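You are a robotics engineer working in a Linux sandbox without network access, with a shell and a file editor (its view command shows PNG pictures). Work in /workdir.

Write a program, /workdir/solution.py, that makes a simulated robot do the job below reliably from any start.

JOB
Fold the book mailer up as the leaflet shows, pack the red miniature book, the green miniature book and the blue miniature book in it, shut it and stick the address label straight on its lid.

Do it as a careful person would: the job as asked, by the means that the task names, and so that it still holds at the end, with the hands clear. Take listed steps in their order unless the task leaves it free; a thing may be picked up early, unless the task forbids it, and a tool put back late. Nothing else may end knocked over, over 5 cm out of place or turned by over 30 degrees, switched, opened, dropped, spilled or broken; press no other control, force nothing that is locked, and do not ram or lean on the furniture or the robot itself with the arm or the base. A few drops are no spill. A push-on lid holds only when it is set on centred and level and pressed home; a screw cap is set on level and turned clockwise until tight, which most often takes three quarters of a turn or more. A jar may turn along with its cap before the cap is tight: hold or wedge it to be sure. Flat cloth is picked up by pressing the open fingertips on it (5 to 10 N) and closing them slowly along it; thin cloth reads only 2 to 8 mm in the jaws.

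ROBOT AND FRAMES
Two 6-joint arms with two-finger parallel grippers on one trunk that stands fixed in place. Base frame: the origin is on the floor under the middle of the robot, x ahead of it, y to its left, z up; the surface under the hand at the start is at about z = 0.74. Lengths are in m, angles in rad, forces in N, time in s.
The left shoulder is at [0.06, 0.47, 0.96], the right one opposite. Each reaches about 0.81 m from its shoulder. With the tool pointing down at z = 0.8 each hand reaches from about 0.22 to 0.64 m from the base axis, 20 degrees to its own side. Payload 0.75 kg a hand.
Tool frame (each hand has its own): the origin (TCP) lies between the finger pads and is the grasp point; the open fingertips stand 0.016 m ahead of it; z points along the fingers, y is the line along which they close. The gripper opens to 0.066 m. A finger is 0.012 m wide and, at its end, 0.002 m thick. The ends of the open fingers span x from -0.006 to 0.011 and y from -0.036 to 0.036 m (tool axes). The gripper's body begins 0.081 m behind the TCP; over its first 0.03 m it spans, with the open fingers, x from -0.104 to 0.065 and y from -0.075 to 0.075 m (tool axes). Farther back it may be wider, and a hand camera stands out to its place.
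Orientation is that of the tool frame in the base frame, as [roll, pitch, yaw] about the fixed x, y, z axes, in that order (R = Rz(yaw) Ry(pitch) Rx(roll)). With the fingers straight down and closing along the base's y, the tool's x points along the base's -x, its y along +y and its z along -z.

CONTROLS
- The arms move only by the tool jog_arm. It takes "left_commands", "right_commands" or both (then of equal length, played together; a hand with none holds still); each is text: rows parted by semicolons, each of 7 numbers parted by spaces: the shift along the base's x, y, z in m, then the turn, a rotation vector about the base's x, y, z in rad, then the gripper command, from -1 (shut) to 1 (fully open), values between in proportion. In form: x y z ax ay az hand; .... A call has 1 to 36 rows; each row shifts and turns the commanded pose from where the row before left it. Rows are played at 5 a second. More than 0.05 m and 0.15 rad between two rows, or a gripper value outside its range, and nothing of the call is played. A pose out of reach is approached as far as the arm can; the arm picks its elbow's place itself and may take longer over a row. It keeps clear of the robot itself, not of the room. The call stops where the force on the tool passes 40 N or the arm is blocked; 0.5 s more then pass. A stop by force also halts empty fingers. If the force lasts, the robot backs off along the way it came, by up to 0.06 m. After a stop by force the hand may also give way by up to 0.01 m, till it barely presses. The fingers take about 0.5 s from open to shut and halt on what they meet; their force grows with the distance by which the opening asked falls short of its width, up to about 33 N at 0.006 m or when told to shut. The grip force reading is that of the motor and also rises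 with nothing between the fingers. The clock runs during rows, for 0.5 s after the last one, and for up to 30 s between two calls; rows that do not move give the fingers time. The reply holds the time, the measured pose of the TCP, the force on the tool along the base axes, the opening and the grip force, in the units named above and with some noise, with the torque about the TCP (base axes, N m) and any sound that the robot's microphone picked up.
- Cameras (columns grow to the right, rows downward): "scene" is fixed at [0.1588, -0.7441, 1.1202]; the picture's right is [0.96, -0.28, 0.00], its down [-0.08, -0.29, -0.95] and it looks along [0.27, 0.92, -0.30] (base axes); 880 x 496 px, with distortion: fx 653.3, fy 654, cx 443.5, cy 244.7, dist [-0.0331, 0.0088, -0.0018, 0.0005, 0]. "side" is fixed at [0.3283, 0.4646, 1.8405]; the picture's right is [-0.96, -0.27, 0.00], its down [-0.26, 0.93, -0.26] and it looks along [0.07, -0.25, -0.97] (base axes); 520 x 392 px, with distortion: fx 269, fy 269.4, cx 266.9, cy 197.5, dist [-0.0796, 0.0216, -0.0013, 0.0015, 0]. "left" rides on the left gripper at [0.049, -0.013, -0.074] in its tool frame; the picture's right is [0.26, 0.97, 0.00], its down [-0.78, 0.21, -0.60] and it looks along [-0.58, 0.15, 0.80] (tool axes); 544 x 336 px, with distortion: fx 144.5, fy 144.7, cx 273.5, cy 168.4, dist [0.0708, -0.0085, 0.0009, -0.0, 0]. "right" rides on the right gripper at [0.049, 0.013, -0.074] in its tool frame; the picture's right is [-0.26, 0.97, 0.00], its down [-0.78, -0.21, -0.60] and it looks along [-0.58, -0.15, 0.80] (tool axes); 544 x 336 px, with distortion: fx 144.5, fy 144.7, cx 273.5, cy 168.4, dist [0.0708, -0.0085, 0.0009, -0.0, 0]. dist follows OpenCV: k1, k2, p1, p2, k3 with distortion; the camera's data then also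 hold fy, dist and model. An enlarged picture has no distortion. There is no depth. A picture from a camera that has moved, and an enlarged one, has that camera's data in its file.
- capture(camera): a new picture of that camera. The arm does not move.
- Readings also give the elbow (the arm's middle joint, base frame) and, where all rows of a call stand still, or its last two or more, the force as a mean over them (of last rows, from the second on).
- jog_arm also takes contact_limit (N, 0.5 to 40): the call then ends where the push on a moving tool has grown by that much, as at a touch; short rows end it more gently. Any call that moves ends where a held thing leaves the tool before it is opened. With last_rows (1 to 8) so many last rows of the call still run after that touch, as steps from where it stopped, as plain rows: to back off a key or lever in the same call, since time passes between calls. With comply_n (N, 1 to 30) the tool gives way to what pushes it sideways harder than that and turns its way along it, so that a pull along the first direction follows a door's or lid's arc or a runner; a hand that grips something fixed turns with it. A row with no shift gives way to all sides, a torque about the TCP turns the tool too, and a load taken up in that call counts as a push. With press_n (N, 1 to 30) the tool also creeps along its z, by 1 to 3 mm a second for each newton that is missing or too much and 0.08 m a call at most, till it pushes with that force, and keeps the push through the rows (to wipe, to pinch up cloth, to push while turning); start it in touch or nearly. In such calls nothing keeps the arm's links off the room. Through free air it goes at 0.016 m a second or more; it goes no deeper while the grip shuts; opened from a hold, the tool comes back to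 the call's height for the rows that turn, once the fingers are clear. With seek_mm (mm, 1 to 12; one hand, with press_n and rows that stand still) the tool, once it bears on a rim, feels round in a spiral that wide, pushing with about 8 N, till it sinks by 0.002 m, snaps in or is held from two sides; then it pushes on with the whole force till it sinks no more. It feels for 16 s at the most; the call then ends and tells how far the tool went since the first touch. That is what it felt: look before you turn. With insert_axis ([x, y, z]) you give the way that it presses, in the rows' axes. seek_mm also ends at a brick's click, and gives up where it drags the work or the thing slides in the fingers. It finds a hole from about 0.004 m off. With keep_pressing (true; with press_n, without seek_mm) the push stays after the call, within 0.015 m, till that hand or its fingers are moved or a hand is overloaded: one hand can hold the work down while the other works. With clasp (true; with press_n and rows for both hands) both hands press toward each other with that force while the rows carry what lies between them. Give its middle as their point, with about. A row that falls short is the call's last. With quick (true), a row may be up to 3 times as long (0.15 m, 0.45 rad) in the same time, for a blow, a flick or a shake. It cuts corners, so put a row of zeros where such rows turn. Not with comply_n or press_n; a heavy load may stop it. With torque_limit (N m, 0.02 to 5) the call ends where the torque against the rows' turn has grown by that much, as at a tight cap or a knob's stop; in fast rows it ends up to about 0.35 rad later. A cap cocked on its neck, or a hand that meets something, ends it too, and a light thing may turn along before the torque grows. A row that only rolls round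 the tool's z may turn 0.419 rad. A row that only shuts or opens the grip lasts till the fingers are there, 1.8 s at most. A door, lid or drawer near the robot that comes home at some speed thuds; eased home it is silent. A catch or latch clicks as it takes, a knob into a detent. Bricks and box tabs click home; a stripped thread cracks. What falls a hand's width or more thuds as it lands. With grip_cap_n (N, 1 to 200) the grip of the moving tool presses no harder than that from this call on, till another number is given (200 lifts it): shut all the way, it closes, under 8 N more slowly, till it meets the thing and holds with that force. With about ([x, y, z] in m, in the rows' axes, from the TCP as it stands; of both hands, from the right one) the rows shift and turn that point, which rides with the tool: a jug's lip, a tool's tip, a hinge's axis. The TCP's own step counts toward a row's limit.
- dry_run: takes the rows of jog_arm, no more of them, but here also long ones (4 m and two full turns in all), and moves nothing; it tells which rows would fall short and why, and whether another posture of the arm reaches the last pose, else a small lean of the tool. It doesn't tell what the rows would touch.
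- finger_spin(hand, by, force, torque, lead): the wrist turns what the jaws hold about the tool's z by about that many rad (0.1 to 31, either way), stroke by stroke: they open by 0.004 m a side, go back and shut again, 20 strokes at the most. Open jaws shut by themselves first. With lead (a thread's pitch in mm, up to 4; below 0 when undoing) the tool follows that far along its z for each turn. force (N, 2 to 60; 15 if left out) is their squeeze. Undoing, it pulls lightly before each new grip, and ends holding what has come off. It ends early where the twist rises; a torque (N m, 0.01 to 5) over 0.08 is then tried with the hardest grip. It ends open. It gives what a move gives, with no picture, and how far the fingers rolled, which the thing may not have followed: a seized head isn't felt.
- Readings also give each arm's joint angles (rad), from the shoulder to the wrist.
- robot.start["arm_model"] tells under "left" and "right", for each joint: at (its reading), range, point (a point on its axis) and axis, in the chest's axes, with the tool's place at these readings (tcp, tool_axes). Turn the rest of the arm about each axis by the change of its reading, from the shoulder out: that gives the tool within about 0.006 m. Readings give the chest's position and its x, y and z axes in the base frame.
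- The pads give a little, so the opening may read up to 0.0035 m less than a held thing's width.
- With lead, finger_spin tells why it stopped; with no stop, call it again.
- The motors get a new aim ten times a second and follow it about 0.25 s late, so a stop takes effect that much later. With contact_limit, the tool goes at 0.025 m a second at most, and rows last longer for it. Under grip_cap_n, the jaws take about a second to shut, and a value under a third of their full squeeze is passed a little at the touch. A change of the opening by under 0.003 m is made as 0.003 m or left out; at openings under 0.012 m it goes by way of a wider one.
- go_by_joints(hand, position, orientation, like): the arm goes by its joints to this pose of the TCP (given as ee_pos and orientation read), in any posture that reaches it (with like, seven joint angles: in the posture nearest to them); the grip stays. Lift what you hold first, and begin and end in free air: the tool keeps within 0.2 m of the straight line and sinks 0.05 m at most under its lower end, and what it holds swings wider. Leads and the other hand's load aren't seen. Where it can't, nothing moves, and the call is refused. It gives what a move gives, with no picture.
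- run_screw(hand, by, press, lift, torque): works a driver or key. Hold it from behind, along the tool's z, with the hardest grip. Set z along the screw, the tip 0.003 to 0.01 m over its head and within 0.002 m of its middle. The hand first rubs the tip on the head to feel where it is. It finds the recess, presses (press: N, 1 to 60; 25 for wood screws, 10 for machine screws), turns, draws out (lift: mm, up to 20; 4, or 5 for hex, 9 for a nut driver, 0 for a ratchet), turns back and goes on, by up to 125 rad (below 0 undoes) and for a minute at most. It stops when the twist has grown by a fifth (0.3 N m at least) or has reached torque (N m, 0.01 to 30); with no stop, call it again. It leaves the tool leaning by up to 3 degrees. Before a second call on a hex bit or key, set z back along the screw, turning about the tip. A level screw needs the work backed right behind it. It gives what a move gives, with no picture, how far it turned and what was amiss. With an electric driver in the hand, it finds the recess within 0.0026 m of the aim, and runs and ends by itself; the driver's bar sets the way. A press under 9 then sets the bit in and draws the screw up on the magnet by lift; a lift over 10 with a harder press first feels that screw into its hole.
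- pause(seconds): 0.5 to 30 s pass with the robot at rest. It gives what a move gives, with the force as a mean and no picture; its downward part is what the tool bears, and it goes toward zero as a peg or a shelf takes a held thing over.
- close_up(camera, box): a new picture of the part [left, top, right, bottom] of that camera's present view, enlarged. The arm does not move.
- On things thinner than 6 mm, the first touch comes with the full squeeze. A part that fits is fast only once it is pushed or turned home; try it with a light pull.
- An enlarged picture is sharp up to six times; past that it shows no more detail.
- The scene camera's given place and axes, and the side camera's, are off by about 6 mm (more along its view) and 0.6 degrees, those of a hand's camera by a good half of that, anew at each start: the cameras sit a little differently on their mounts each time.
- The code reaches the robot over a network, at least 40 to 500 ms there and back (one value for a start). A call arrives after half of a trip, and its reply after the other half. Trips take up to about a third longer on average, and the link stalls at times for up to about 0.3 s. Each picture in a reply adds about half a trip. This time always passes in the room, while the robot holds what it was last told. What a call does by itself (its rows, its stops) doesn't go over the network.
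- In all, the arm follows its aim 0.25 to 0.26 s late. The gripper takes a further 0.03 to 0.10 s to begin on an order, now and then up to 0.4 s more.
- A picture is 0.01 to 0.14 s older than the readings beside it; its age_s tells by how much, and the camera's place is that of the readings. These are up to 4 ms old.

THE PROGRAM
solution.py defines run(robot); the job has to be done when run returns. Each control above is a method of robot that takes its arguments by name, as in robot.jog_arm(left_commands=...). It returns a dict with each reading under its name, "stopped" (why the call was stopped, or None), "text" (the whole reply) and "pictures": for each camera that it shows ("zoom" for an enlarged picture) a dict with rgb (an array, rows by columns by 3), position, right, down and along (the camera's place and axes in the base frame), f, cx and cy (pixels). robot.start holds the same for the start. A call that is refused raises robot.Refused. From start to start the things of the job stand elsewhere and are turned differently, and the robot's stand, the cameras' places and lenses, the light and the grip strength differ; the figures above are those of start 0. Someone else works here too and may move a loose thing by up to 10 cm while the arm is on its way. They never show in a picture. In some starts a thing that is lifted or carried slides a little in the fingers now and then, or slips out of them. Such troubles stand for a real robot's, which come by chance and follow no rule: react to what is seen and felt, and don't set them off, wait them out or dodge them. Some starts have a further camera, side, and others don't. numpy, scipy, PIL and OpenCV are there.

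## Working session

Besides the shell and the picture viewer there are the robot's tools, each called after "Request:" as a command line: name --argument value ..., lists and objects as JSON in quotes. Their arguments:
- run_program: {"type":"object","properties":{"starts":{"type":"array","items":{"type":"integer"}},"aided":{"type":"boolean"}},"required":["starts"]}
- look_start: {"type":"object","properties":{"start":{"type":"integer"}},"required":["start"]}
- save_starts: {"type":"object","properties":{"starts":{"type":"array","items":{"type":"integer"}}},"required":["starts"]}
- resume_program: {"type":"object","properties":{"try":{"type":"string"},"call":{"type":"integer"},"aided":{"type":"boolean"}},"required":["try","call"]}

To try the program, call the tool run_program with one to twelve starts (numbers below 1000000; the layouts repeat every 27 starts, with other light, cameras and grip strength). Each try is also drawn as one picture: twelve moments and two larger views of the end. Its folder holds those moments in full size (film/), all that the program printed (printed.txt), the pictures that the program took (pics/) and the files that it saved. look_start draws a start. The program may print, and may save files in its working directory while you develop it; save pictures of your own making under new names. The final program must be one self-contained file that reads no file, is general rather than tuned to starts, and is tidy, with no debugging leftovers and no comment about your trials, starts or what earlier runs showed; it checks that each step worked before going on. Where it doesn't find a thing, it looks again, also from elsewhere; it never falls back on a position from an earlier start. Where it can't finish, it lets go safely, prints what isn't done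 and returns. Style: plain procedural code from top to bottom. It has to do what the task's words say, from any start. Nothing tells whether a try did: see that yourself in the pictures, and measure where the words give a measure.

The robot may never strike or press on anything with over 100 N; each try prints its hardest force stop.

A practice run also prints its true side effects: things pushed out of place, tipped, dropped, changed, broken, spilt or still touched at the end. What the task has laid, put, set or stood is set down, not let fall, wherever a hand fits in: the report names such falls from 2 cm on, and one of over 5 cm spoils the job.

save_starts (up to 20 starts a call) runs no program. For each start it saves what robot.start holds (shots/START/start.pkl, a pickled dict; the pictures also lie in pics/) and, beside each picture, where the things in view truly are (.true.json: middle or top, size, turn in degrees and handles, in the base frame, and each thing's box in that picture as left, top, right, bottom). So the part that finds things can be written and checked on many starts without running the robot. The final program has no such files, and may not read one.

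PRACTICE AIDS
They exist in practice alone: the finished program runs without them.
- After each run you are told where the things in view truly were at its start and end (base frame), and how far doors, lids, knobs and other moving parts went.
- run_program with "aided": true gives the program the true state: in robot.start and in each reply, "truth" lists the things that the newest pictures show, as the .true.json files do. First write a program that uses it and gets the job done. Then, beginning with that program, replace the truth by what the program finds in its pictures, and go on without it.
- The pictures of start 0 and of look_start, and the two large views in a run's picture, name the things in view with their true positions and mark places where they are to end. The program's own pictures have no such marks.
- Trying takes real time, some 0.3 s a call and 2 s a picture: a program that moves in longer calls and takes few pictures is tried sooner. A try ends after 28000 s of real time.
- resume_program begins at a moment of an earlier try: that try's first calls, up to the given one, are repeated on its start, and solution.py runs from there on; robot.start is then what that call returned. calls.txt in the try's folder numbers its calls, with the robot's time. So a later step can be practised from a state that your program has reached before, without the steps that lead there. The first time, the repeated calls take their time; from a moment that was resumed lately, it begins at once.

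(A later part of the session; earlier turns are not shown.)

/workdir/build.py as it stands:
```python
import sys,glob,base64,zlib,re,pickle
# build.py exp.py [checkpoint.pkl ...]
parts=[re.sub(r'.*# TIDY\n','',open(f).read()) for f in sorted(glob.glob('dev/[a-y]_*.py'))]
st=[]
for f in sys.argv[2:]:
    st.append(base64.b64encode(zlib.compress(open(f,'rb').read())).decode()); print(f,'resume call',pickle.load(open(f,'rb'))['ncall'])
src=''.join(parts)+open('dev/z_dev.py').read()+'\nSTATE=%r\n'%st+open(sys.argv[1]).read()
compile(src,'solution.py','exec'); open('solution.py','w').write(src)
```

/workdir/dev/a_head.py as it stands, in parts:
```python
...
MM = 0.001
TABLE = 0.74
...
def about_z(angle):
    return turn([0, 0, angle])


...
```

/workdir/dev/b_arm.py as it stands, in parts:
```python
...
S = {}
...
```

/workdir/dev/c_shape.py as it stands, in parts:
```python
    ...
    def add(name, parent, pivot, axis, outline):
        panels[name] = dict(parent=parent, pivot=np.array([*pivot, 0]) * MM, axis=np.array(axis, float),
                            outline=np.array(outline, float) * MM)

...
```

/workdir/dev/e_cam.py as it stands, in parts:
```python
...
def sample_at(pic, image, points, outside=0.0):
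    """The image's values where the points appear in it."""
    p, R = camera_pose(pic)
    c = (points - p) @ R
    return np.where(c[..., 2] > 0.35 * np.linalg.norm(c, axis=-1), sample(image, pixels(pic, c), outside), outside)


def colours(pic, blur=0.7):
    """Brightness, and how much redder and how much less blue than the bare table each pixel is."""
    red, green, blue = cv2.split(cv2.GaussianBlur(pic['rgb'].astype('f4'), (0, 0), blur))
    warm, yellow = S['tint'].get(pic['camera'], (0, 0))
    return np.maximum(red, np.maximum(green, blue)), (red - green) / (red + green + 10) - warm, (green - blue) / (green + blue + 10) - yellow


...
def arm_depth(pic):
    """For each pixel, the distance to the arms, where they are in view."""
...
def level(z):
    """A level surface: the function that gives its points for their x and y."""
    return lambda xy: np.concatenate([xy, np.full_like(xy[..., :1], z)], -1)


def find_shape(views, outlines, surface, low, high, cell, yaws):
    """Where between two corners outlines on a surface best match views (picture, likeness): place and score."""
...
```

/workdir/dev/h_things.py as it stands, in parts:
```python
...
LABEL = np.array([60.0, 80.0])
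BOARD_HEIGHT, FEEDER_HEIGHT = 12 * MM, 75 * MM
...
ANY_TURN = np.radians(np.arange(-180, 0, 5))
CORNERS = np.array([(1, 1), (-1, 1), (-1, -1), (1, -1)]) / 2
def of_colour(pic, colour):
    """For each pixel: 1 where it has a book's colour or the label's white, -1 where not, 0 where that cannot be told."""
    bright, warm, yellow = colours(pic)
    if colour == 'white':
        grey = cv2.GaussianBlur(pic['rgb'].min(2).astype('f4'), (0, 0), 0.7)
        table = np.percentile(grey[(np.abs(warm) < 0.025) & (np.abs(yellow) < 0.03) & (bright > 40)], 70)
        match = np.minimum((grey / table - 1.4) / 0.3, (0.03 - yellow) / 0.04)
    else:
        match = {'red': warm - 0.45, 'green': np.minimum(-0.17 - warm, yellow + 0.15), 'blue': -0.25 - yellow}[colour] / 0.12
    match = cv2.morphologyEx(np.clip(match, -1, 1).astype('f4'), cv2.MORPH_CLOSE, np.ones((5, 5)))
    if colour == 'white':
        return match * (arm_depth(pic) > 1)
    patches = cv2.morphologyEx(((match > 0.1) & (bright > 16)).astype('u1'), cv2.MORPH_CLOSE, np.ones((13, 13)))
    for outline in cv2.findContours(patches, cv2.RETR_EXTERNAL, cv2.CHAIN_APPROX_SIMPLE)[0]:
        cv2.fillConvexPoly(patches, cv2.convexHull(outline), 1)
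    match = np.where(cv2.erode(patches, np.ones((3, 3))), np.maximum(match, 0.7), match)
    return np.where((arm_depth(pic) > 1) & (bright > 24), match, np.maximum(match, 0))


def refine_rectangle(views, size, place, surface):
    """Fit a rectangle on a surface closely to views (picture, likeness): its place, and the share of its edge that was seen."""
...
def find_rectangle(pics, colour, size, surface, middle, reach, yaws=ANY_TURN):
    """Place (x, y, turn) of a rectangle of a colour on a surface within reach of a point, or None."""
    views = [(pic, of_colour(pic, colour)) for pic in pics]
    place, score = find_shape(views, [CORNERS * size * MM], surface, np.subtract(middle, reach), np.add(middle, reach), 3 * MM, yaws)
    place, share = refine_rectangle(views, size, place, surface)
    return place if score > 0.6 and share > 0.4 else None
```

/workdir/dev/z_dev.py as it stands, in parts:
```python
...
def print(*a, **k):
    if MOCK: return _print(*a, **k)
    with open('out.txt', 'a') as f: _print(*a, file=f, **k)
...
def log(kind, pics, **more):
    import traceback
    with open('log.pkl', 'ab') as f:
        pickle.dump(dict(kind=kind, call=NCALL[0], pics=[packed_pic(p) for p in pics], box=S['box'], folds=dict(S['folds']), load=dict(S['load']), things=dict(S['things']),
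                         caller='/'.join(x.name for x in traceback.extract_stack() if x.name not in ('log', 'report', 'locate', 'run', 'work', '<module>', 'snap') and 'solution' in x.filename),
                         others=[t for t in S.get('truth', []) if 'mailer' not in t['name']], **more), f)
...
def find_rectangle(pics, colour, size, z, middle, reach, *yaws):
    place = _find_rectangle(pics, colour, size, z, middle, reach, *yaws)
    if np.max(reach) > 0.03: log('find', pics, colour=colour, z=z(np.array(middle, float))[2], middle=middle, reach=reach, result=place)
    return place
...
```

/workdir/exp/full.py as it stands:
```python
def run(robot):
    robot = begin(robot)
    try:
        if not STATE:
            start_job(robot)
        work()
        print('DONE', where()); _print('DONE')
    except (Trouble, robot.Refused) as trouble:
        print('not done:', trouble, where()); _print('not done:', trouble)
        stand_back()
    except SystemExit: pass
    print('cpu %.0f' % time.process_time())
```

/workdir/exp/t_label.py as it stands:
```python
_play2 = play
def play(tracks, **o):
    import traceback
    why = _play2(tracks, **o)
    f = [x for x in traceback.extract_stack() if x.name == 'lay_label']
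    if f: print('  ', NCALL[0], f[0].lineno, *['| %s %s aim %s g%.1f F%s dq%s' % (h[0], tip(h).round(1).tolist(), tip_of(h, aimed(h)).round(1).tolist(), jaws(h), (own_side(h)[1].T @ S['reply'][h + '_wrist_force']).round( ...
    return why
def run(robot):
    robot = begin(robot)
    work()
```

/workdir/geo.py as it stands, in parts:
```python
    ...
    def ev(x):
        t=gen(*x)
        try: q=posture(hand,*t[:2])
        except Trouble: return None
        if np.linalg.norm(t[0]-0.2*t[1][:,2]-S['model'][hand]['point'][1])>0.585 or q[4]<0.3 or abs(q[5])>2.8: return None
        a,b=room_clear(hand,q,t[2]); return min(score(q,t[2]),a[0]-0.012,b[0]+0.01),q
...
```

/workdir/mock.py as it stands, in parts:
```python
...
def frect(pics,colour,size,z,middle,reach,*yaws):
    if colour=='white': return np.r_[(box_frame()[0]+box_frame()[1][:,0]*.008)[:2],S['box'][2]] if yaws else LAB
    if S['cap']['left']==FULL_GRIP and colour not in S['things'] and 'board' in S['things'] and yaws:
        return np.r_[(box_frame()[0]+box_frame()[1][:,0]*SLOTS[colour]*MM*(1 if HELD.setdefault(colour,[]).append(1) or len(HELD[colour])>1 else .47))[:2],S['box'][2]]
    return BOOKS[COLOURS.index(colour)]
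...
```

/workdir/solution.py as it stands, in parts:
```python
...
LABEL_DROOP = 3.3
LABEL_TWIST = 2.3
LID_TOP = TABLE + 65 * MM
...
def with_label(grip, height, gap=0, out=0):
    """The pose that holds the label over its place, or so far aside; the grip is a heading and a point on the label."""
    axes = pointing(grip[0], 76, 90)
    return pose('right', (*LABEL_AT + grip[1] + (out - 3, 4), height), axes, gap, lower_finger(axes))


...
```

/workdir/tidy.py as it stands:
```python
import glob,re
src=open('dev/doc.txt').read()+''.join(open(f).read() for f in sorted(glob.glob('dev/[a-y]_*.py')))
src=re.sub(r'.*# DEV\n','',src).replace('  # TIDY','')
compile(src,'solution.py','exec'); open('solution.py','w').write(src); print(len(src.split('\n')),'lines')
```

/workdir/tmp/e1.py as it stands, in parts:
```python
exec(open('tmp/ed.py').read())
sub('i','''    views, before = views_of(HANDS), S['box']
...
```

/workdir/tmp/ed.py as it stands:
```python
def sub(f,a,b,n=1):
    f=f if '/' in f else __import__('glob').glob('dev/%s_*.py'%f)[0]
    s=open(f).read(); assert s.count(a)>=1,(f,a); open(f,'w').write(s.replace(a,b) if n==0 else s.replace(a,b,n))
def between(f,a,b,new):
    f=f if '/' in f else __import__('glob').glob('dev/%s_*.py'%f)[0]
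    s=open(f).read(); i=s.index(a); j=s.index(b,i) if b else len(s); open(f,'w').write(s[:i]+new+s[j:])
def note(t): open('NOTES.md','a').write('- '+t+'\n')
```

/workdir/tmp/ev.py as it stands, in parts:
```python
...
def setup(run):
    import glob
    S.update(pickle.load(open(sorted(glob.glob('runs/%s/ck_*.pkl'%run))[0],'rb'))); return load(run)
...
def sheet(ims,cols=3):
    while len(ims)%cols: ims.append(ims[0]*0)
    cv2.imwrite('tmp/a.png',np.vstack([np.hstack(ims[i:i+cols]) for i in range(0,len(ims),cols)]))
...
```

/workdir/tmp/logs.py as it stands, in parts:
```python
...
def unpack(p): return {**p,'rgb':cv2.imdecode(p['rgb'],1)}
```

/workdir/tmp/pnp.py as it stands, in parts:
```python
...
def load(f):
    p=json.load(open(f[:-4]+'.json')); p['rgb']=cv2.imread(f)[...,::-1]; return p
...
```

View /workdir/tmp/a.png

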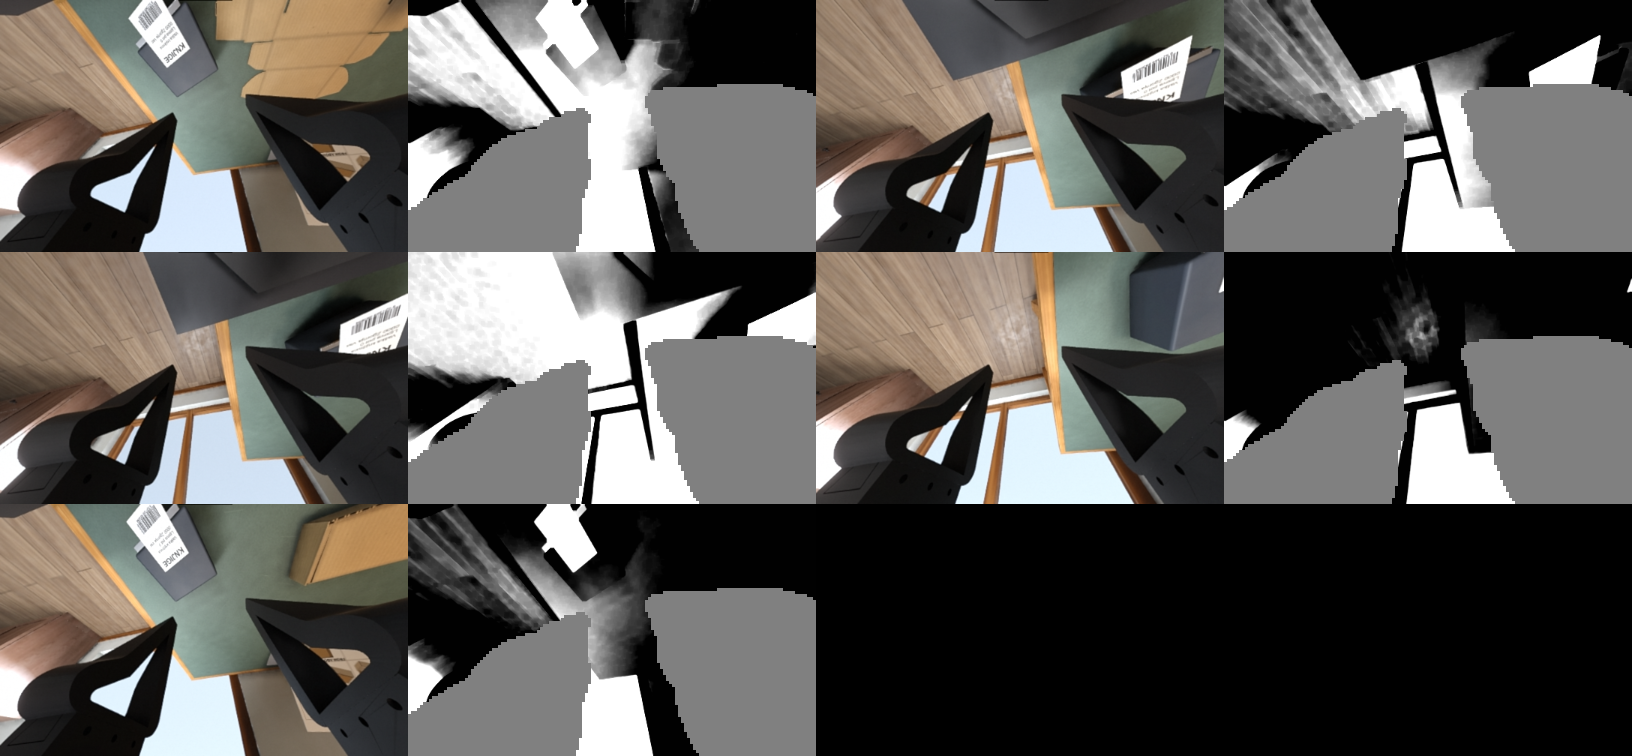

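```bash
cd /workdir && grep -n "find_rectangle\|of_colour" dev/*.py exp/full.py mock.py | cut -c1-190; cat > tmp/lab4.py <<'E'
import sys; sys.argv,A=sys.argv[:1],sys.argv[1:]
__name__='x'; exec(open('/workdir/tmp/ev.py').read())
import glob,os
data=[]
for d in sorted(glob.glob('runs/1*_start*/log.pkl')):
    run=d.split('/')[1]
    if run[:3] not in ('102','104','109','116','118','126','135','142') or not glob.glob('runs/%s/ck_*.pkl'%run): continue
    try: L=setup(run)
    except Exception as x: print(run,x); continue
    F=[e for e in L if e['kind']=='find' and e['colour']=='white']
    data.append((run,pickle.load(open(sorted(glob.glob('runs/%s/ck_*.pkl'%run))[0],'rb')),F))
pickle.dump(data,open('tmp/white.pkl','wb')); print(len(data),sum(len(x[2]) for x in data))
E
python3 tmp/lab4.py; nproc
```

```text
dev/h_things.py:13:def of_colour(pic, colour):
dev/h_things.py:53:def find_rectangle(pics, colour, size, surface, middle, reach, yaws=ANY_TURN):
dev/h_things.py:55:    views = [(pic, of_colour(pic, colour)) for pic in pics]
dev/l_pack.py:48:        place = find_rectangle(pics, colour, BOOK[:2], level(book_top(place)), place[:2], within)
dev/l_pack.py:193:    place = find_rectangle(pics, colour, BOOK[:2], top, (o + u * MM * B[:, 0])[:2], 0.04, S['box'][2] + np.radians(np.arange(-24, 25, 4)))
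dev/l_pack.py:195:        place = find_rectangle(pics, colour, BOOK[:2], top, o[:2], 0.08, ANY_TURN)
dev/n_label.py:15:    place = find_rectangle([pic], 'white', LABEL, level(TABLE + FEEDER_HEIGHT), middle, reach)
dev/n_label.py:87:    place = find_rectangle([look('left')], 'white', LABEL, surface, S['box'][:2], 0.05, yaws)
dev/z_dev.py:93:_look = look; _locate = locate; _find_rectangle = find_rectangle
dev/z_dev.py:98:def find_rectangle(pics, colour, size, z, middle, reach, *yaws):
dev/z_dev.py:99:    place = _find_rectangle(pics, colour, size, z, middle, reach, *yaws)
mock.py:45:G.update(play=fplay,jump=fjump,settle=lambda *a,**k:None,look=lambda *a,**k:None,survey=fsurvey,find_rectangle=frect,set_gauge=lambda:None,see_wall=lambda p:S.update(wall=0.647 if
58 273
2
```

```bash
cd /workdir && cat > tmp/lab5.py <<'E'
import sys; sys.argv,A=sys.argv[:1],sys.argv[1:]
__name__='x'; exec(open('/workdir/tmp/ev.py').read())
data=pickle.load(open('tmp/white.pkl','rb'))
def ink(pic,place,surface):
    grey=pic['rgb'].min(2).astype('f4')
    paper=cv2.morphologyEx(grey,cv2.MORPH_CLOSE,np.ones((7,7)))
    spots=np.stack(np.meshgrid(*np.linspace(-0.4,0.4,40)*LABEL[:,None]*MM),-1)@about_z(place[2])[:2,:2].T+place[:2]
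    return np.mean(sample_at(pic,1-grey/(paper+1),surface(spots))>0.25), np.median(sample_at(pic,paper,surface(spots)))
rows={}
for run,ck,F in data:
    S.update(ck)
    for e in F:
        S.update(box=e['box'],folds=e['folds'],load=e['load'],things=e['things']); pic=unpack(e['pics'][-1])
        kind=e['caller'].split('/')[-3]
        if e['result'] is None: print(run,e['call'],kind,None); continue
        bright, warm, yellow = colours(pic)
        grey = cv2.GaussianBlur(pic['rgb'].min(2).astype('f4'), (0, 0), 0.7)
        table = np.percentile(grey[(np.abs(warm) < 0.025) & (np.abs(yellow) < 0.03) & (bright > 40)], 70)
        i,p=ink(pic,e['result'],level(e['z']))
        rows.setdefault(kind,[]).append((round(i,3),round(p/table,2),round(p),run,e['call']))
for k,v in rows.items():
    v.sort(); print(k,len(v)); print('  ink',[tuple(map(str,x)) for x in v[:5]],v[-1][0]); v.sort(key=lambda x:x[1]); print('  ratio',np.percentile([x[1] for x in v],[0,5,25,50,75,95,100]).round(2).tolist())
E
python3 tmp/lab5.py; sed -n 30,47p mock.py | cut -c1-420
```

```text
135_start174 705 take_label None
142_start174 712 true_grip None
142_start174 730 label_on_lid None
find_label 59
  ink [('0.002', '1.75', '122', '135_start174', '29'), ('0.021', '2.04', '255', '116_start149', '28'), ('0.03', '2.47', '244', '116_start137', '28'), ('0.041', '2.21', '246', '102_start54', '29'), ('0.054', '2.4', '207', '102_start65', '29')] 0.308
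  ratio [1.75, 2.19, 2.36, 2.49, 2.65, 2.77, 2.92]
take_label 55
  ink [('0.0', '3.25', '166', '135_start174', '697'), ('0.014', '2.22', '121', '142_start174', '697'), ('0.019', '1.74', '147', '135_start174', '683'), ('0.02', '1.74', '141', '142_start174', '683'), ('0.044', '2.07', '255', '116_start149', '599')] 0.288
  ratio [1.74, 2.06, 2.43, 2.5, 2.62, 2.92, 3.25]
true_grip 52
  ink [('0.04', '2.34', '224', '102_start64', '585'), ('0.044', '2.06', '251', '126_start165', '633'), ('0.063', '2.31', '209', '102_start62', '573'), ('0.064', '2.16', '225', '104_start93', '603'), ('0.069', '2.14', '237', '109_start79', '597')] 0.288
  ratio [1.96, 2.08, 2.19, 2.3, 2.42, 2.61, 2.65]
label_on_lid 104
  ink [('0.029', '2.34', '211', '102_start64', '599'), ('0.031', '1.97', '251', '126_start165', '649'), ('0.034', '2.41', '227', '102_start64', '612'), ('0.048', '2.07', '249', '126_start165', '664'), ('0.058', '1.99', '221', '109_start79', '625')] 0.291
  ratio [1.86, 1.96, 2.1, 2.24, 2.38, 2.53, 2.61]
    bad=['%s %d %s'%(k,v[0]*(57.3 if k[0] in 'jw' else 1000),v[1]) for k,v in w.items() if v[0]<lim[k.split()[0]]]
    S['clicks']+=1; S['reply']['clock']+=n*0.2+0.8; NCALL[0]+=1
    if bad or V: print('     ',len(FR),line(),n,'; '.join(bad),*([h[0]+str(np.degrees(S['q'][h]).round().astype(int).tolist()) for h in tracks] if V else []))
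    FR.append((line(),dict(S['q']),dict(S['grip']),dict(S.get('folds',{})),S['box'].copy()))
def fjump(h,q): S['aim'][h]=q; S['q'][h]=q.copy(); S['command'][h]=S['read'][h]=chain(h,q)[:2]
def fsurvey():
    S['box']=BOX
    for hand in HANDS: fjump(hand,posture(hand,*survey_pose(hand,0.33,-0.22,0.96,40,5,0)[:2]))
def frect(pics,colour,size,z,middle,reach,*yaws):
    if colour=='white': return np.r_[(box_frame()[0]+box_frame()[1][:,0]*.008)[:2],S['box'][2]] if yaws else LAB
    if S['cap']['left']==FULL_GRIP and colour not in S['things'] and 'board' in S['things'] and yaws:
        return np.r_[(box_frame()[0]+box_frame()[1][:,0]*SLOTS[colour]*MM*(1 if HELD.setdefault(colour,[]).append(1) or len(HELD[colour])>1 else .47))[:2],S['box'][2]]
    return BOOKS[COLOURS.index(colour)]
class Rb:
    start=pickle.load(open('shots/%d/start.pkl'%N,'rb')); Refused=ZeroDivisionError
G.update(play=fplay,jump=fjump,settle=lambda *a,**k:None,look=lambda *a,**k:None,survey=fsurvey,find_rectangle=frect,set_gauge=lambda:None,see_wall=lambda p:S.update(wall=0.647 if max(b[1] for b in BOOKS)<0.56 else 0.75),checkpoint=lambda *a:None,MOCK=True)
if '-r' in sys.argv:
    _rf=G['raise_flap']
```

```bash
cd /workdir && cat > tmp/lab6.py <<'E'
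import sys; sys.argv,A=sys.argv[:1],sys.argv[1:]
__name__='x'; exec(open('/workdir/tmp/ev.py').read())
data=pickle.load(open('tmp/white.pkl','rb'))
def white2(pic,surface,middle,reach):
    bright, warm, yellow = colours(pic)
    grey = cv2.GaussianBlur(pic['rgb'].min(2).astype('f4'), (0, 0), 0.7)
    table = np.percentile(grey[(np.abs(warm) < 0.025) & (np.abs(yellow) < 0.03) & (bright > 40)], 70)
    ground = surface(np.dstack(np.meshgrid(*[np.arange(x - reach - 0.03, x + reach + 0.03, 3 * MM) for x in middle])))
    paper = cv2.blur(sample_at(pic, cv2.morphologyEx(grey, cv2.MORPH_CLOSE, np.ones((9, 9))), ground), (15, 15)).max()
    cut = max(1.4 * table, 0.68 * paper)
    match = np.minimum((grey / cut - 1) / 0.2, (0.03 - yellow) / 0.04)
    match = cv2.morphologyEx(np.clip(match, -1, 1).astype('f4'), cv2.MORPH_CLOSE, np.ones((5, 5)))
    return match * (arm_depth(pic) > 1), paper/table
def fr(pic,l,surface,middle,reach):
    views=[(pic,l)]
    place, score = find_shape(views, [CORNERS * LABEL * MM], surface, np.subtract(middle, reach), np.add(middle, reach), 3 * MM, ANY_TURN)
    place, share = refine_rectangle(views, LABEL, place, surface)
    return place,score,share
rows={}
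for run,ck,F in data:
    S.update(ck)
    for e in F:
        S.update(box=e['box'],folds=e['folds'],load=e['load'],things=e['things']); pic=unpack(e['pics'][-1])
        kind=e['caller'].split('/')[-3]
        if kind not in('find_label','take_label'): continue
        a=(level(e['z']),e['middle'],e['reach'])
        p0,s0,h0=fr(pic,of_colour(pic,'white'),*a); l,r=white2(pic,*a); p1,s1,h1=fr(pic,l,*a)
        d=(p1-p0)*[1000,1000,57.3]
        rows.setdefault(kind,[]).append((s0,h0,s1,h1,*d))
        if min(s0,s1)<.8 or min(h0,h1)<.7 or np.abs(d).max()>1.5: print(run,e['call'],kind,'%.2f %.2f -> %.2f %.2f r%.1f'%(s0,h0,s1,h1,r),d)
for k,v in rows.items(): print(k,np.percentile(v,[10,50,90],axis=0).round(2).tolist())
E
timeout 560 python3 tmp/lab6.py
```

```text
116_start149 28 find_label 1.51 0.44 -> 1.51 0.42 r2.0 [ 0.1  0.  -0.2]
126_start168 28 find_label 1.39 0.66 -> 1.39 0.67 r2.4 [-0.2  0.1 -0. ]
135_start174 29 find_label 0.84 0.50 -> 1.71 0.89 r3.6 [ 23.5 165.2  17.1]
135_start174 683 take_label 1.17 0.50 -> 0.91 0.45 r2.9 [102.5  -5.5 -89.1]
135_start174 697 take_label 1.14 0.75 -> 1.17 0.61 r3.8 [0.2 1.3 0.8]
135_start174 705 take_label 0.67 0.00 -> 0.66 0.31 r1.7 [ 114.    13.9 -155.4]
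135_start176 29 find_label 1.46 0.42 -> 1.37 0.75 r2.8 [-0.7  0.2 64.8]
142_start174 683 take_label 1.17 0.50 -> 0.81 0.41 r3.0 [101.3  -5.8 -90.4]
142_start174 697 take_label 1.16 0.59 -> 1.18 0.64 r3.8 [ 106.9  -92.4 -178.3]
find_label [[1.62, 0.78, 1.63, 0.78, -0.49, -0.13, -0.37], [1.83, 0.94, 1.8, 0.94, -0.26, 0.04, -0.01], [2.04, 0.95, 2.03, 0.97, -0.02, 0.31, 0.36]]
take_label [[1.42, 0.81, 1.54, 0.82, -0.33, -0.04, -0.39], [1.8, 0.94, 1.73, 0.94, -0.16, 0.04, -0.02], [1.95, 0.97, 1.87, 0.96, 0.11, 0.17, 0.21]]
```

```bash
cd /workdir && python3 - <<'E'
exec(open('tmp/ed.py').read())
between('h','def of_colour(','    patches = cv2.morph','''def whiteness(pic, surface, low, high):
    """For each pixel: 1 where it is far brighter than the table and nearly as white as the whitest patch
    between two corners on a surface, -1 where not, 0 on the arms."""
    bright, warm, yellow = colours(pic)
    grey = cv2.GaussianBlur(pic['rgb'].min(2).astype('f4'), (0, 0), 0.7)
    table = np.percentile(grey[(np.abs(warm) < 0.025) & (np.abs(yellow) < 0.03) & (bright > 40)], 70)
    ground = surface(np.dstack(np.meshgrid(*[np.arange(a - 0.03, b + 0.03, 3 * MM) for a, b in zip(low, high)])))
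    paper = cv2.blur(sample_at(pic, cv2.morphologyEx(grey, cv2.MORPH_CLOSE, np.ones((9, 9))), ground), (15, 15)).max()
    match = np.minimum((grey / max(1.4 * table, 0.66 * paper) - 1) / 0.2, (0.03 - yellow) / 0.04)
    return cv2.morphologyEx(np.clip(match, -1, 1).astype('f4'), cv2.MORPH_CLOSE, np.ones((5, 5))) * (arm_depth(pic) > 1)


def of_colour(pic, colour):
    """For each pixel: 1 where it has a book's colour, -1 where not, 0 where that cannot be told."""
    bright, warm, yellow = colours(pic)
    match = {'red': warm - 0.45, 'green': np.minimum(-0.17 - warm, yellow + 0.15), 'blue': -0.25 - yellow}[colour] / 0.12
    match = cv2.morphologyEx(np.clip(match, -1, 1).astype('f4'), cv2.MORPH_CLOSE, np.ones((5, 5)))
''')
between('h','def find_rectangle(','    place, share = refine','''def find_rectangle(pics, colour, size, surface, middle, reach, yaws=ANY_TURN, least=0.6):
    """Place (x, y, turn) of a rectangle of a colour on a surface within reach of a point, or None."""
    low, high = np.subtract(middle, reach), np.add(middle, reach)
    views = [(pic, whiteness(pic, surface, low, high) if colour == 'white' else of_colour(pic, colour)) for pic in pics]
    place, score = find_shape(views, [CORNERS * size * MM], surface, low, high, 3 * MM, yaws)
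''')
sub('h','score > 0.6 and','score > least and')
sub('n',"level(TABLE + FEEDER_HEIGHT), middle, reach)","level(TABLE + FEEDER_HEIGHT), middle, reach, least=1.2)")
sub('z',"def find_rectangle(pics, colour, size, z, middle, reach, *yaws):","def find_rectangle(pics, colour, size, z, middle, reach, *yaws, **k):")
sub('z',"_find_rectangle(pics, colour, size, z, middle, reach, *yaws)","_find_rectangle(pics, colour, size, z, middle, reach, *yaws, **k)")
sub('./mock.py',"def frect(pics,colour,size,z,middle,reach,*yaws):","def frect(pics,colour,size,z,middle,reach,*yaws,**k):")
note('whiteness(): cut relative to whitest patch in search area; feeder needs score>1.2')
E
python3 build.py exp/full.py; cat > tmp/lab7.py <<'E'
import sys; sys.argv,A=sys.argv[:1],sys.argv[1:]
__name__='x'; exec(open('/workdir/tmp/ev.py').read())
data=pickle.load(open('tmp/white.pkl','rb'))
rows={}
for run,ck,F in data:
    S.update(ck)
    for e in F:
        S.update(box=e['box'],folds=e['folds'],load=e['load'],things=e['things']); pic=unpack(e['pics'][-1])
        kind=e['caller'].split('/')[-3]
        surface,low,high=level(e['z']),np.subtract(e['middle'],e['reach']),np.add(e['middle'],e['reach'])
        bright, warm, yellow = colours(pic); n=((np.abs(warm) < 0.025) & (np.abs(yellow) < 0.03) & (bright > 40)).sum()
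        views=[(pic,whiteness(pic,surface,low,high))]
        p,s=find_shape(views,[CORNERS*LABEL*MM],surface,low,high,3*MM,ANY_TURN if kind in('find_label','take_label') else S['box'][2] + np.radians(np.arange(-40, 41, 4)))
        p,h=refine_rectangle(views,LABEL,p,surface)
        if e['result'] is None: print(run,e['call'],kind,'was None','%.2f %.2f'%(s,h)); continue
        d=(p-e['result'])*[1000,1000,57.3]
        rows.setdefault(kind,[]).append((s,h,*d,n))
        if s<(1.4 if kind in('find_label','take_label') else .9) or h<.55 or kind!='true_grip' and np.abs(d).max()>1.5: print(run,e['call'],kind,'%.2f %.2f'%(s,h),d)
for k,v in rows.items(): print(k,np.percentile(v,[0,10,50,90],axis=0).round(2).tolist())
E
timeout 570 python3 tmp/lab7.py
```

```text
116_start149 28 find_label 1.51 0.42 [ 0.1  0.  -0.2]
118_start161 620 label_on_lid 1.48 0.70 [-3.8 -3.6 -1.3]
126_start168 28 find_label 1.39 0.67 [-0.2  0.1 -0.1]
135_start174 29 find_label 1.72 0.89 [ 23.3 165.   17.8]
135_start174 683 take_label 0.97 0.45 [102.6  -5.1 -89.3]
135_start174 697 take_label 1.17 0.69 [0.3 1.3 0.7]
135_start174 705 take_label was None 0.66 0.31
135_start176 29 find_label 1.39 0.47 [-3.1 -1.2  6.8]
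142_start174 683 take_label 0.88 0.45 [101.5  -5.3 -90.6]
142_start174 697 take_label 1.18 0.69 [ 106.9  -92.4 -178.4]
142_start174 712 true_grip was None 0.59 0.31
142_start174 730 label_on_lid was None 0.58 0.42
find_label [[1.39, 0.42, -3.09, -1.2, -0.7, 3663.0], [1.64, 0.78, -0.47, -0.12, -0.25, 7817.6], [1.82, 0.94, -0.21, 0.03, -0.01, 14641.0], [2.04, 0.97, 0.01, 0.25, 0.29, 21097.4]]
take_label [[0.88, 0.45, -0.39, -92.4, -178.43, 3562.0], [1.61, 0.85, -0.31, -0.07, -0.3, 28573.6], [1.76, 0.94, -0.15, 0.02, 0.01, 34274.0], [1.89, 0.96, 0.02, 0.15, 0.21, 40662.8]]
true_grip [[1.44, 0.58, -7.83, -3.38, -1.26, 23067.0], [1.51, 0.83, -2.44, -3.33, -1.12, 43094.2], [1.61, 0.88, -2.15, -3.1, -0.77, 55121.5], [1.67, 0.91, -1.65, -2.84, -0.23, 60603.9]]
label_on_lid [[1.44, 0.69, -3.75, -3.58, -1.33, 21716.0], [1.55, 0.89, -0.02, -0.07, -0.14, 43405.7], [1.67, 1.0, 0.04, -0.01, 0.03, 55969.5], [1.77, 1.0, 0.22, 0.06, 0.19, 62121.0]]
```

```bash
cd /workdir && python3 - <<'E'
exec(open('tmp/ed.py').read())
sub('h',', yaws=ANY_TURN, least=0.6):',', yaws=ANY_TURN):')
sub('h','score > least and',"score > (1.2 if colour == 'white' else 0.6) and")
sub('n',", least=1.2)",")")
E
grep -n "label" runs/118_start161/out.txt | tail; python3 build.py exp/full.py; python3 mock.py 3 | tail -8; python3 build.py exp/t_label.py runs/135_start178/ck_602.pkl
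```

```text
136:   plan label_stances right 30 None
137:   label grip 176 -0.21
138:    ~ 586 stick_label/lay_label/c m[0,0,0] n151 s0.66 
139:   label seen [8.2 1.7 0.6]
140:   label held (np.float64(176.85593771351986), array([ 17.5, -37.1]))
141:    ~ 604 stick_label/label_on_lid m[0,0,0] n370 s0.81 
142:   label seen [ 5.5 -3.8 -0.1]
143:    ~ 619 stick_label/label_on_lid m[0,0,0] n369 s0.84 
144:   label seen [ 1.6 -0.5  0.8]
145:    ~ 624 stick_label m[0,0,0] n411 s0.74 L85
   label seen [ 8. -0.  0.]
   label held (np.float64(178.3), array([ 18. , -31.5]))
   label seen [ 8. -0.  0.]
   label seen [ 8. -0.  0.]
DONE 420,70,-90 B90 F88 LW90 L90 RW90 T90
DONE
cpu 45
time 844.1999999999995
runs/135_start178/ck_602.pkl resume call 602
```

Request:
resume_program --try "135_start178" --call 602 --aided true

```text
start 178: the program ran to its end; ended at 1081 s after 57 calls; force stops 0; side effects: none; picture: runs/143_start178/film.png
truly, at the start (base frame, m): book mailer middle [0.322, -0.029, 0.741], turned -100.0 degrees; miniature book middle [0.626, 0.434, 0.76], turned 101.0 degrees; book mailer inside top [0.326, -0.03, 0.743], turned -100.0 degrees; miniature book middle [0.521, 0.408, 0.76], turned 104.0 degrees; miniature book middle [0.416, 0.382, 0.76], turned 107.0 degrees; address label middle [0.321, -0.351, 0.815], turned -95.0 degrees; book mailer left inner wall middle [0.359, 0.171, 0.741], turned to -0.0 degrees (shut 90.0, open 0.0); book mailer front wall middle [0.241, -0.014, 0.741], turned to 0.0 degrees (shut 90.0, open 0.0); book board middle [0.521, 0.408, 0.746], turned 104.0 degrees; book mailer right front ear middle [0.22, -0.135, 0.741], turned to -0.0 degrees (shut 90.0, open 0.0); book mailer right outer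 wall middle [0.298, -0.162, 0.741], turned to -0.0 degrees (shut 90.0, open 0.0); book mailer left wall top middle [0.353, 0.138, 0.741], turned to -0.0 degrees (shut 90.0, open 0.0); book mailer back wall middle [0.404, -0.044, 0.741], turned to -0.0 degrees (shut 90.0, open 0.0); book mailer right wall top middle [0.291, -0.196, 0.741], turned to -0.0 degrees (shut 90.0, open 0.0); book mailer right back ear middle [0.38, -0.164, 0.741], turned to 0.0 degrees (shut 90.0, open 0.0); book mailer left front ear middle [0.264, 0.106, 0.741], turned to -0.0 degrees (shut 90.0, open 0.0)
truly, at the end (base frame, m): book mailer middle [0.384, 0.068, 0.741], turned -90.0 degrees; miniature book middle [0.384, 0.01, 0.751], turned 90.0 degrees; book mailer inside top [0.388, 0.068, 0.743], turned -90.0 degrees; miniature book middle [0.392, 0.12, 0.751], turned -91.0 degrees; miniature book middle [0.391, 0.065, 0.751], turned -91.0 degrees; address label middle [0.379, 0.059, 0.804], turned -92.0 degrees; book mailer left wall top middle [0.384, 0.168, 0.804], turned to 92.9 degrees (shut 90.0, open 0.0); book mailer right wall top middle [0.384, -0.032, 0.804], turned to 94.6 degrees (shut 90.0, open 0.0); book mailer left outer wall middle [0.384, 0.171, 0.773], turned to 89.6 degrees (shut 90.0, open 0.0); book mailer left lid wing middle [0.386, 0.16, 0.779], turned to 89.0 degrees (shut 90.0, open 0.0); book mailer left front ear middle [0.355, 0.168, 0.772], turned to 89.4 degrees (shut 90.0, open 0.0); book mailer left inner wall middle [0.384, 0.164, 0.774], turned to 86.5 degrees (shut 90.0, open 0.0); book mailer right outer wall middle [0.384, -0.036, 0.773], turned to 89.6 degrees (shut 90.0, open 0.0); book mailer left back ear middle [0.413, 0.168, 0.771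], turned to 89.5 degrees (shut 90.0, open 0.0); book mailer right lid wing middle [0.386, -0.024, 0.779], turned to 90.5 degrees (shut 90.0, open 0.0); book mailer right front ear middle [0.355, -0.032, 0.772], turned to 89.6 degrees (shut 90.0, open 0.0)
truly, parts that move: book mailer left inner wall turns from 90 (shut) to 0 (open) degrees: -0 at the start, -0 to 110.8 on the way, 86.5 at the end; book mailer front wall turns from 90 (shut) to 0 (open) degrees: 0 at the start, 0 to 160 on the way, 89.2 at the end; book mailer right front ear turns from 90 (shut) to 0 (open) degrees: -0 at the start, -74.2 to 172 on the way, 89.6 at the end; book mailer right outer wall turns from 90 (shut) to 0 (open) degrees: -0 at the start, -0.2 to 90.5 on the way, 89.6 at the end; book mailer left wall top turns from 90 (shut) to 0 (open) degrees: -0 at the start, -0.5 to 98.3 on the way, 92.9 at the end; book mailer back wall turns from 90 (shut) to 0 (open) degrees: -0 at the start, -0 to 92.7 on the way, 91.2 at the end; book mailer right wall top turns from 90 (shut) to 0 (open) degrees: -0 at the start, -0 to 98.8 on the way, 94.6 at the end; book mailer right back ear turns from 90 (shut) to 0 (open) degrees: 0 at the start, -72 to 172 on the way, 90 at the end
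```

```bash
cd /workdir && tail -22 runs/143_start178/out.txt | cut -c1-130; cat > tmp/lab8.py <<'E'
import sys; sys.argv,A=sys.argv[:1],sys.argv[1:]
__name__='x'; exec(open('/workdir/tmp/ev.py').read())
data=pickle.load(open('tmp/white.pkl','rb')); ims=[]
for run,ck,F in data:
    if run!='118_start161': continue
    S.update(ck)
    for e in F[-2:]:
        S.update(box=e['box'],folds=e['folds'],load=e['load'],things=e['things']); pic=unpack(e['pics'][-1])
        surface,low,high=level(e['z']),np.subtract(e['middle'],e['reach']),np.add(e['middle'],e['reach'])
        l=whiteness(pic,surface,low,high)
        ims+=[cv2.resize(x,(408,252)) for x in (pic['rgb'][...,::-1].copy(),cv2.cvtColor((l*127+128).astype('u1'),8))]
sheet(ims,4)
E
python3 tmp/lab8.py
```

```text
    label [ 7.4  6.  95. ] -0.0 21
   label held (np.float64(177.48894368226425), array([ 19.2, -39.1]))
   623 2404 | l [36.3, 30.2, 120.6] aim [40.0, 30.0, 120.0] g0.0 F[-10, 10, -3] dq[0.2, 0.3, -0.5, 0.5, -0.1, -0.1]
   624 2405 | r [25.1, -34.7, 103.1] aim [24.2, -35.1, 105.0] g0.0 F[7, -6, 5] dq[-0.1, 0.1, 0.1, -0.1, -0.2, 0.2]
   625 2406 | r [24.7, -34.2, 105.2] aim [24.2, -35.1, 105.0] g0.0 F[0, 0, -5] dq[-0.1, 0.0, 0.1, 0.4, 0.2, -0.4]
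   626 2406 | r [24.6, -34.1, 105.6] aim [24.2, -35.1, 105.0] g0.0 F[-2, 3, -6] dq[-0.1, 0.0, 0.1, 0.4, 0.3, -0.4]
   627 2406 | r [25.1, -35.6, 103.8] aim [24.2, -35.1, 105.0] g0.0 F[-1, 1, -9] dq[-0.1, -0.0, 0.1, -0.4, -0.1, 0.2]
   628 2407 | r [24.1, -37.0, 88.8] aim [24.2, -35.1, 88.0] g0.0 F[6, -7, 6] dq[0.1, -0.2, 0.2, 0.0, 0.1, -0.0]
   629 2408 | r [24.4, -34.2, 88.3] aim [24.2, -35.1, 88.0] g0.0 F[6, -4, 4] dq[-0.1, 0.1, -0.1, -0.2, 0.1, 0.0]
   630 2408 | r [25.8, -36.4, 86.1] aim [24.2, -35.1, 88.0] g0.0 F[-7, 7, -11] dq[-0.0, -0.0, 0.4, -0.1, -0.0, 0.0]
   631 2409 | l [-5.5, 31.4, 68.3] aim [-3.0, 32.0, 66.0] g0.0 F[0, 1, 5] dq[0.1, -0.1, -0.2, 0.7, 0.2, -1.0]
   632 2411 | l [-5.6, 30.8, 66.4] aim [-3.0, 32.0, 65.0] g0.0 F[4, -2, 14] dq[0.2, -0.0, -0.2, 0.7, 0.1, -0.7]
   633 2412 | r [62.0, -35.6, 93.2] aim [62.8, -35.1, 93.8] g12.0 F[-8, 6, -10] dq[0.2, 0.0, 0.0, 0.3, -0.2, 0.2]
   634 2413 | r [82.5, -34.4, 131.5] aim [82.8, -35.1, 130.8] g12.0 F[-6, 7, -8] dq[0.0, -0.0, -0.0, 0.2, -0.0, -0.0]
   635 2414 | l [-6.5, 29.7, 103.0] aim [-5.5, 30.9, 105.0] g0.0 F[1, 0, -8] dq[0.1, 0.2, 0.2, 0.3, -0.5, 0.2]
    ~ 639 stick_label/label_on_lid m[0,0,0] n390 s0.87  | e[1,-1,0] 
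   label seen [ 8.8 -2.9 -1.5]
    label [ 8.2 -4.1 64. ] -1.2 3
    ~ 654 stick_label/label_on_lid m[0,0,0] n385 s0.88  | e[1,-1,0] 
   label seen [ 8.2 -3.  -1.3]
    label [ 8.2 -4.  64. ] -2.1 3
    ~ 659 stick_label m[0,0,0] n435 s0.82 L85 | e[1,-1,0] 
```

View /workdir/tmp/a.png

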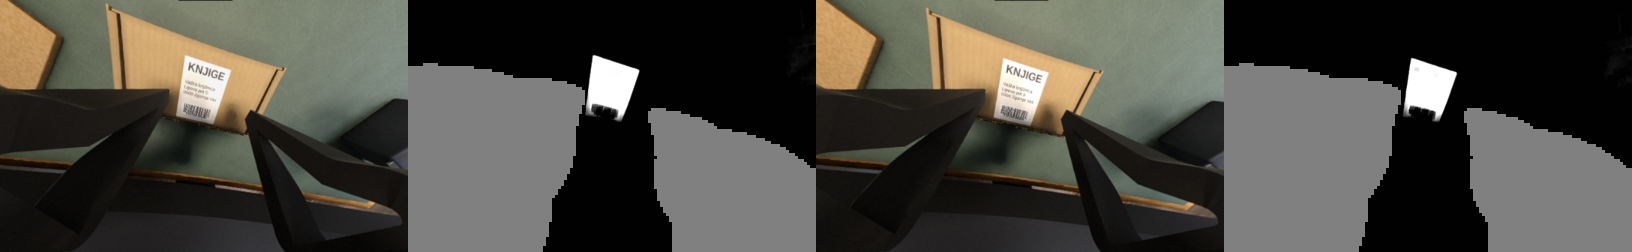

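```bash
cd /workdir && for d in runs/135_* runs/14[0-3]_*; do echo -n "$d "; grep "^    label \[" $d/out.txt | tail -3 | tr '\n' ' '; echo; done
```

```text
runs/135_start173     label [ 9.5  0.2 93. ] -0.0 21     label [ 9.7 -3.5 64. ] 8.6 3     label [ 8.4 -2.6 64. ] 8.5 3 
runs/135_start174     label [ 7.9 -0.6 94. ] -0.7 21     label [ 5.6 -1.8 64. ] -1.9 3     label [ 6.  -1.5 64. ] -1.7 3 
runs/135_start175     label [ 6.3  0.4 93. ] -0.4 21     label [ 6.  -3.7 64. ] -0.4 3     label [ 6.1 -2.9 64. ] -0.4 3 
runs/135_start176     label [ 8.8  3.6 96. ] -0.5 21     label [ 5.6 -1.9 64. ] -0.7 3     label [ 5.7 -1.9 64. ] -0.7 3 
runs/135_start177     label [ 7.2  0.  96. ] -0.3 21     label [ 6.2 -3.3 64. ] -1.4 3     label [ 6.5 -3.6 64. ] -1.2 3 
runs/135_start178     label [ 7.7  0.2 94. ] -0.1 21     label [ 7.4 -3.6 64. ] -1.2 3     label [ 6.7 -3.4 64. ] -1.2 3 
runs/135_start179     label [ 7.7  1.1 96. ] 0.5 21     label [ 4.3 -3.  64. ] -0.7 3     label [ 4.9 -3.1 64. ] -0.6 3 
runs/135_start180     label [ 7.3  1.7 96. ] -0.4 21     label [ 5.1 -3.1 64. ] 0.6 3     label [ 4.9 -3.  64. ] 0.5 3 
runs/135_start181     label [ 8.   1.6 95. ] -0.6 21     label [ 3.8 -4.3 64. ] -0.8 3     label [ 3.6 -4.5 64. ] -0.8 3 
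runs/135_start182     label [ 4.3  2.9 99. ] -0.2 20     label [ 8.1 -2.6 64. ] -1.3 3     label [ 8.3 -2.3 64. ] -1.3 3 
runs/135_start183     label [ 7.2  1.9 95. ] 0.1 22     label [ 4.7 -2.3 64. ] -2.1 3     label [ 4.3 -2.6 64. ] -2.0 3 
runs/135_start184     label [ 6.3 -0.6 96. ] 0.6 21     label [ 5.6 -2.8 64. ] -1.8 3     label [ 6.1 -2.  64. ] -1.7 3 
runs/140_start173     label [ 9.8 -0.6 92. ] -0.1 22     label [ 8.1 -3.6 64. ] -1.1 3     label [ 8.2 -3.5 64. ] -1.0 3 
runs/141_start175     label [ 9.5 -0.1 94. ] -0.4 21     label [ 6.2 -5.2 64. ] -1.4 3     label [ 6.2 -5.6 64. ] -1.4 3 
runs/142_start174     label [ 8.9  2.7 94. ] 0.3 21     label [ 6.4 -2.2 64. ] -2.8 3     label [ 5.7 -3.  64. ] -2.7 3 
runs/143_start178     label [ 7.4  6.  95. ] -0.0 21     label [ 8.2 -4.1 64. ] -1.2 3     label [ 8.2 -4.  64. ] -2.1 3 
```

```bash
cd /workdir && python3 - <<'E'
exec(open('tmp/ed.py').read())
sub('n',"(out - 3, 4)","(out - 3, 7)")
sub('n',"LABEL_TWIST = 2.3","LABEL_TWIST = 3.3")
note('twist 3.3, v +7; NEXT tidy unaided 185-196 (run 144)')
E
python3 build.py exp/full.py && python3 mock.py 3 | tail -4; python3 tidy.py; wc -l solution.py; python3 -m pyflakes solution.py 2>&1 | head; grep -n "DEV\|TIDY\|pickle\|open(" solution.py | head; cp solution.py old/solution_run144.py; rm -rf old/dev144; cp -r dev old/dev144; df -h /workdir | tail -1
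```

```text
DONE 420,70,-90 B90 F88 LW90 L90 RW90 T90
DONE
cpu 45
time 844.3999999999995
2563 lines
2562 solution.py
python3.13: No module named pyflakes
/dev/vda        252G  6.8G   75G   9% /
```

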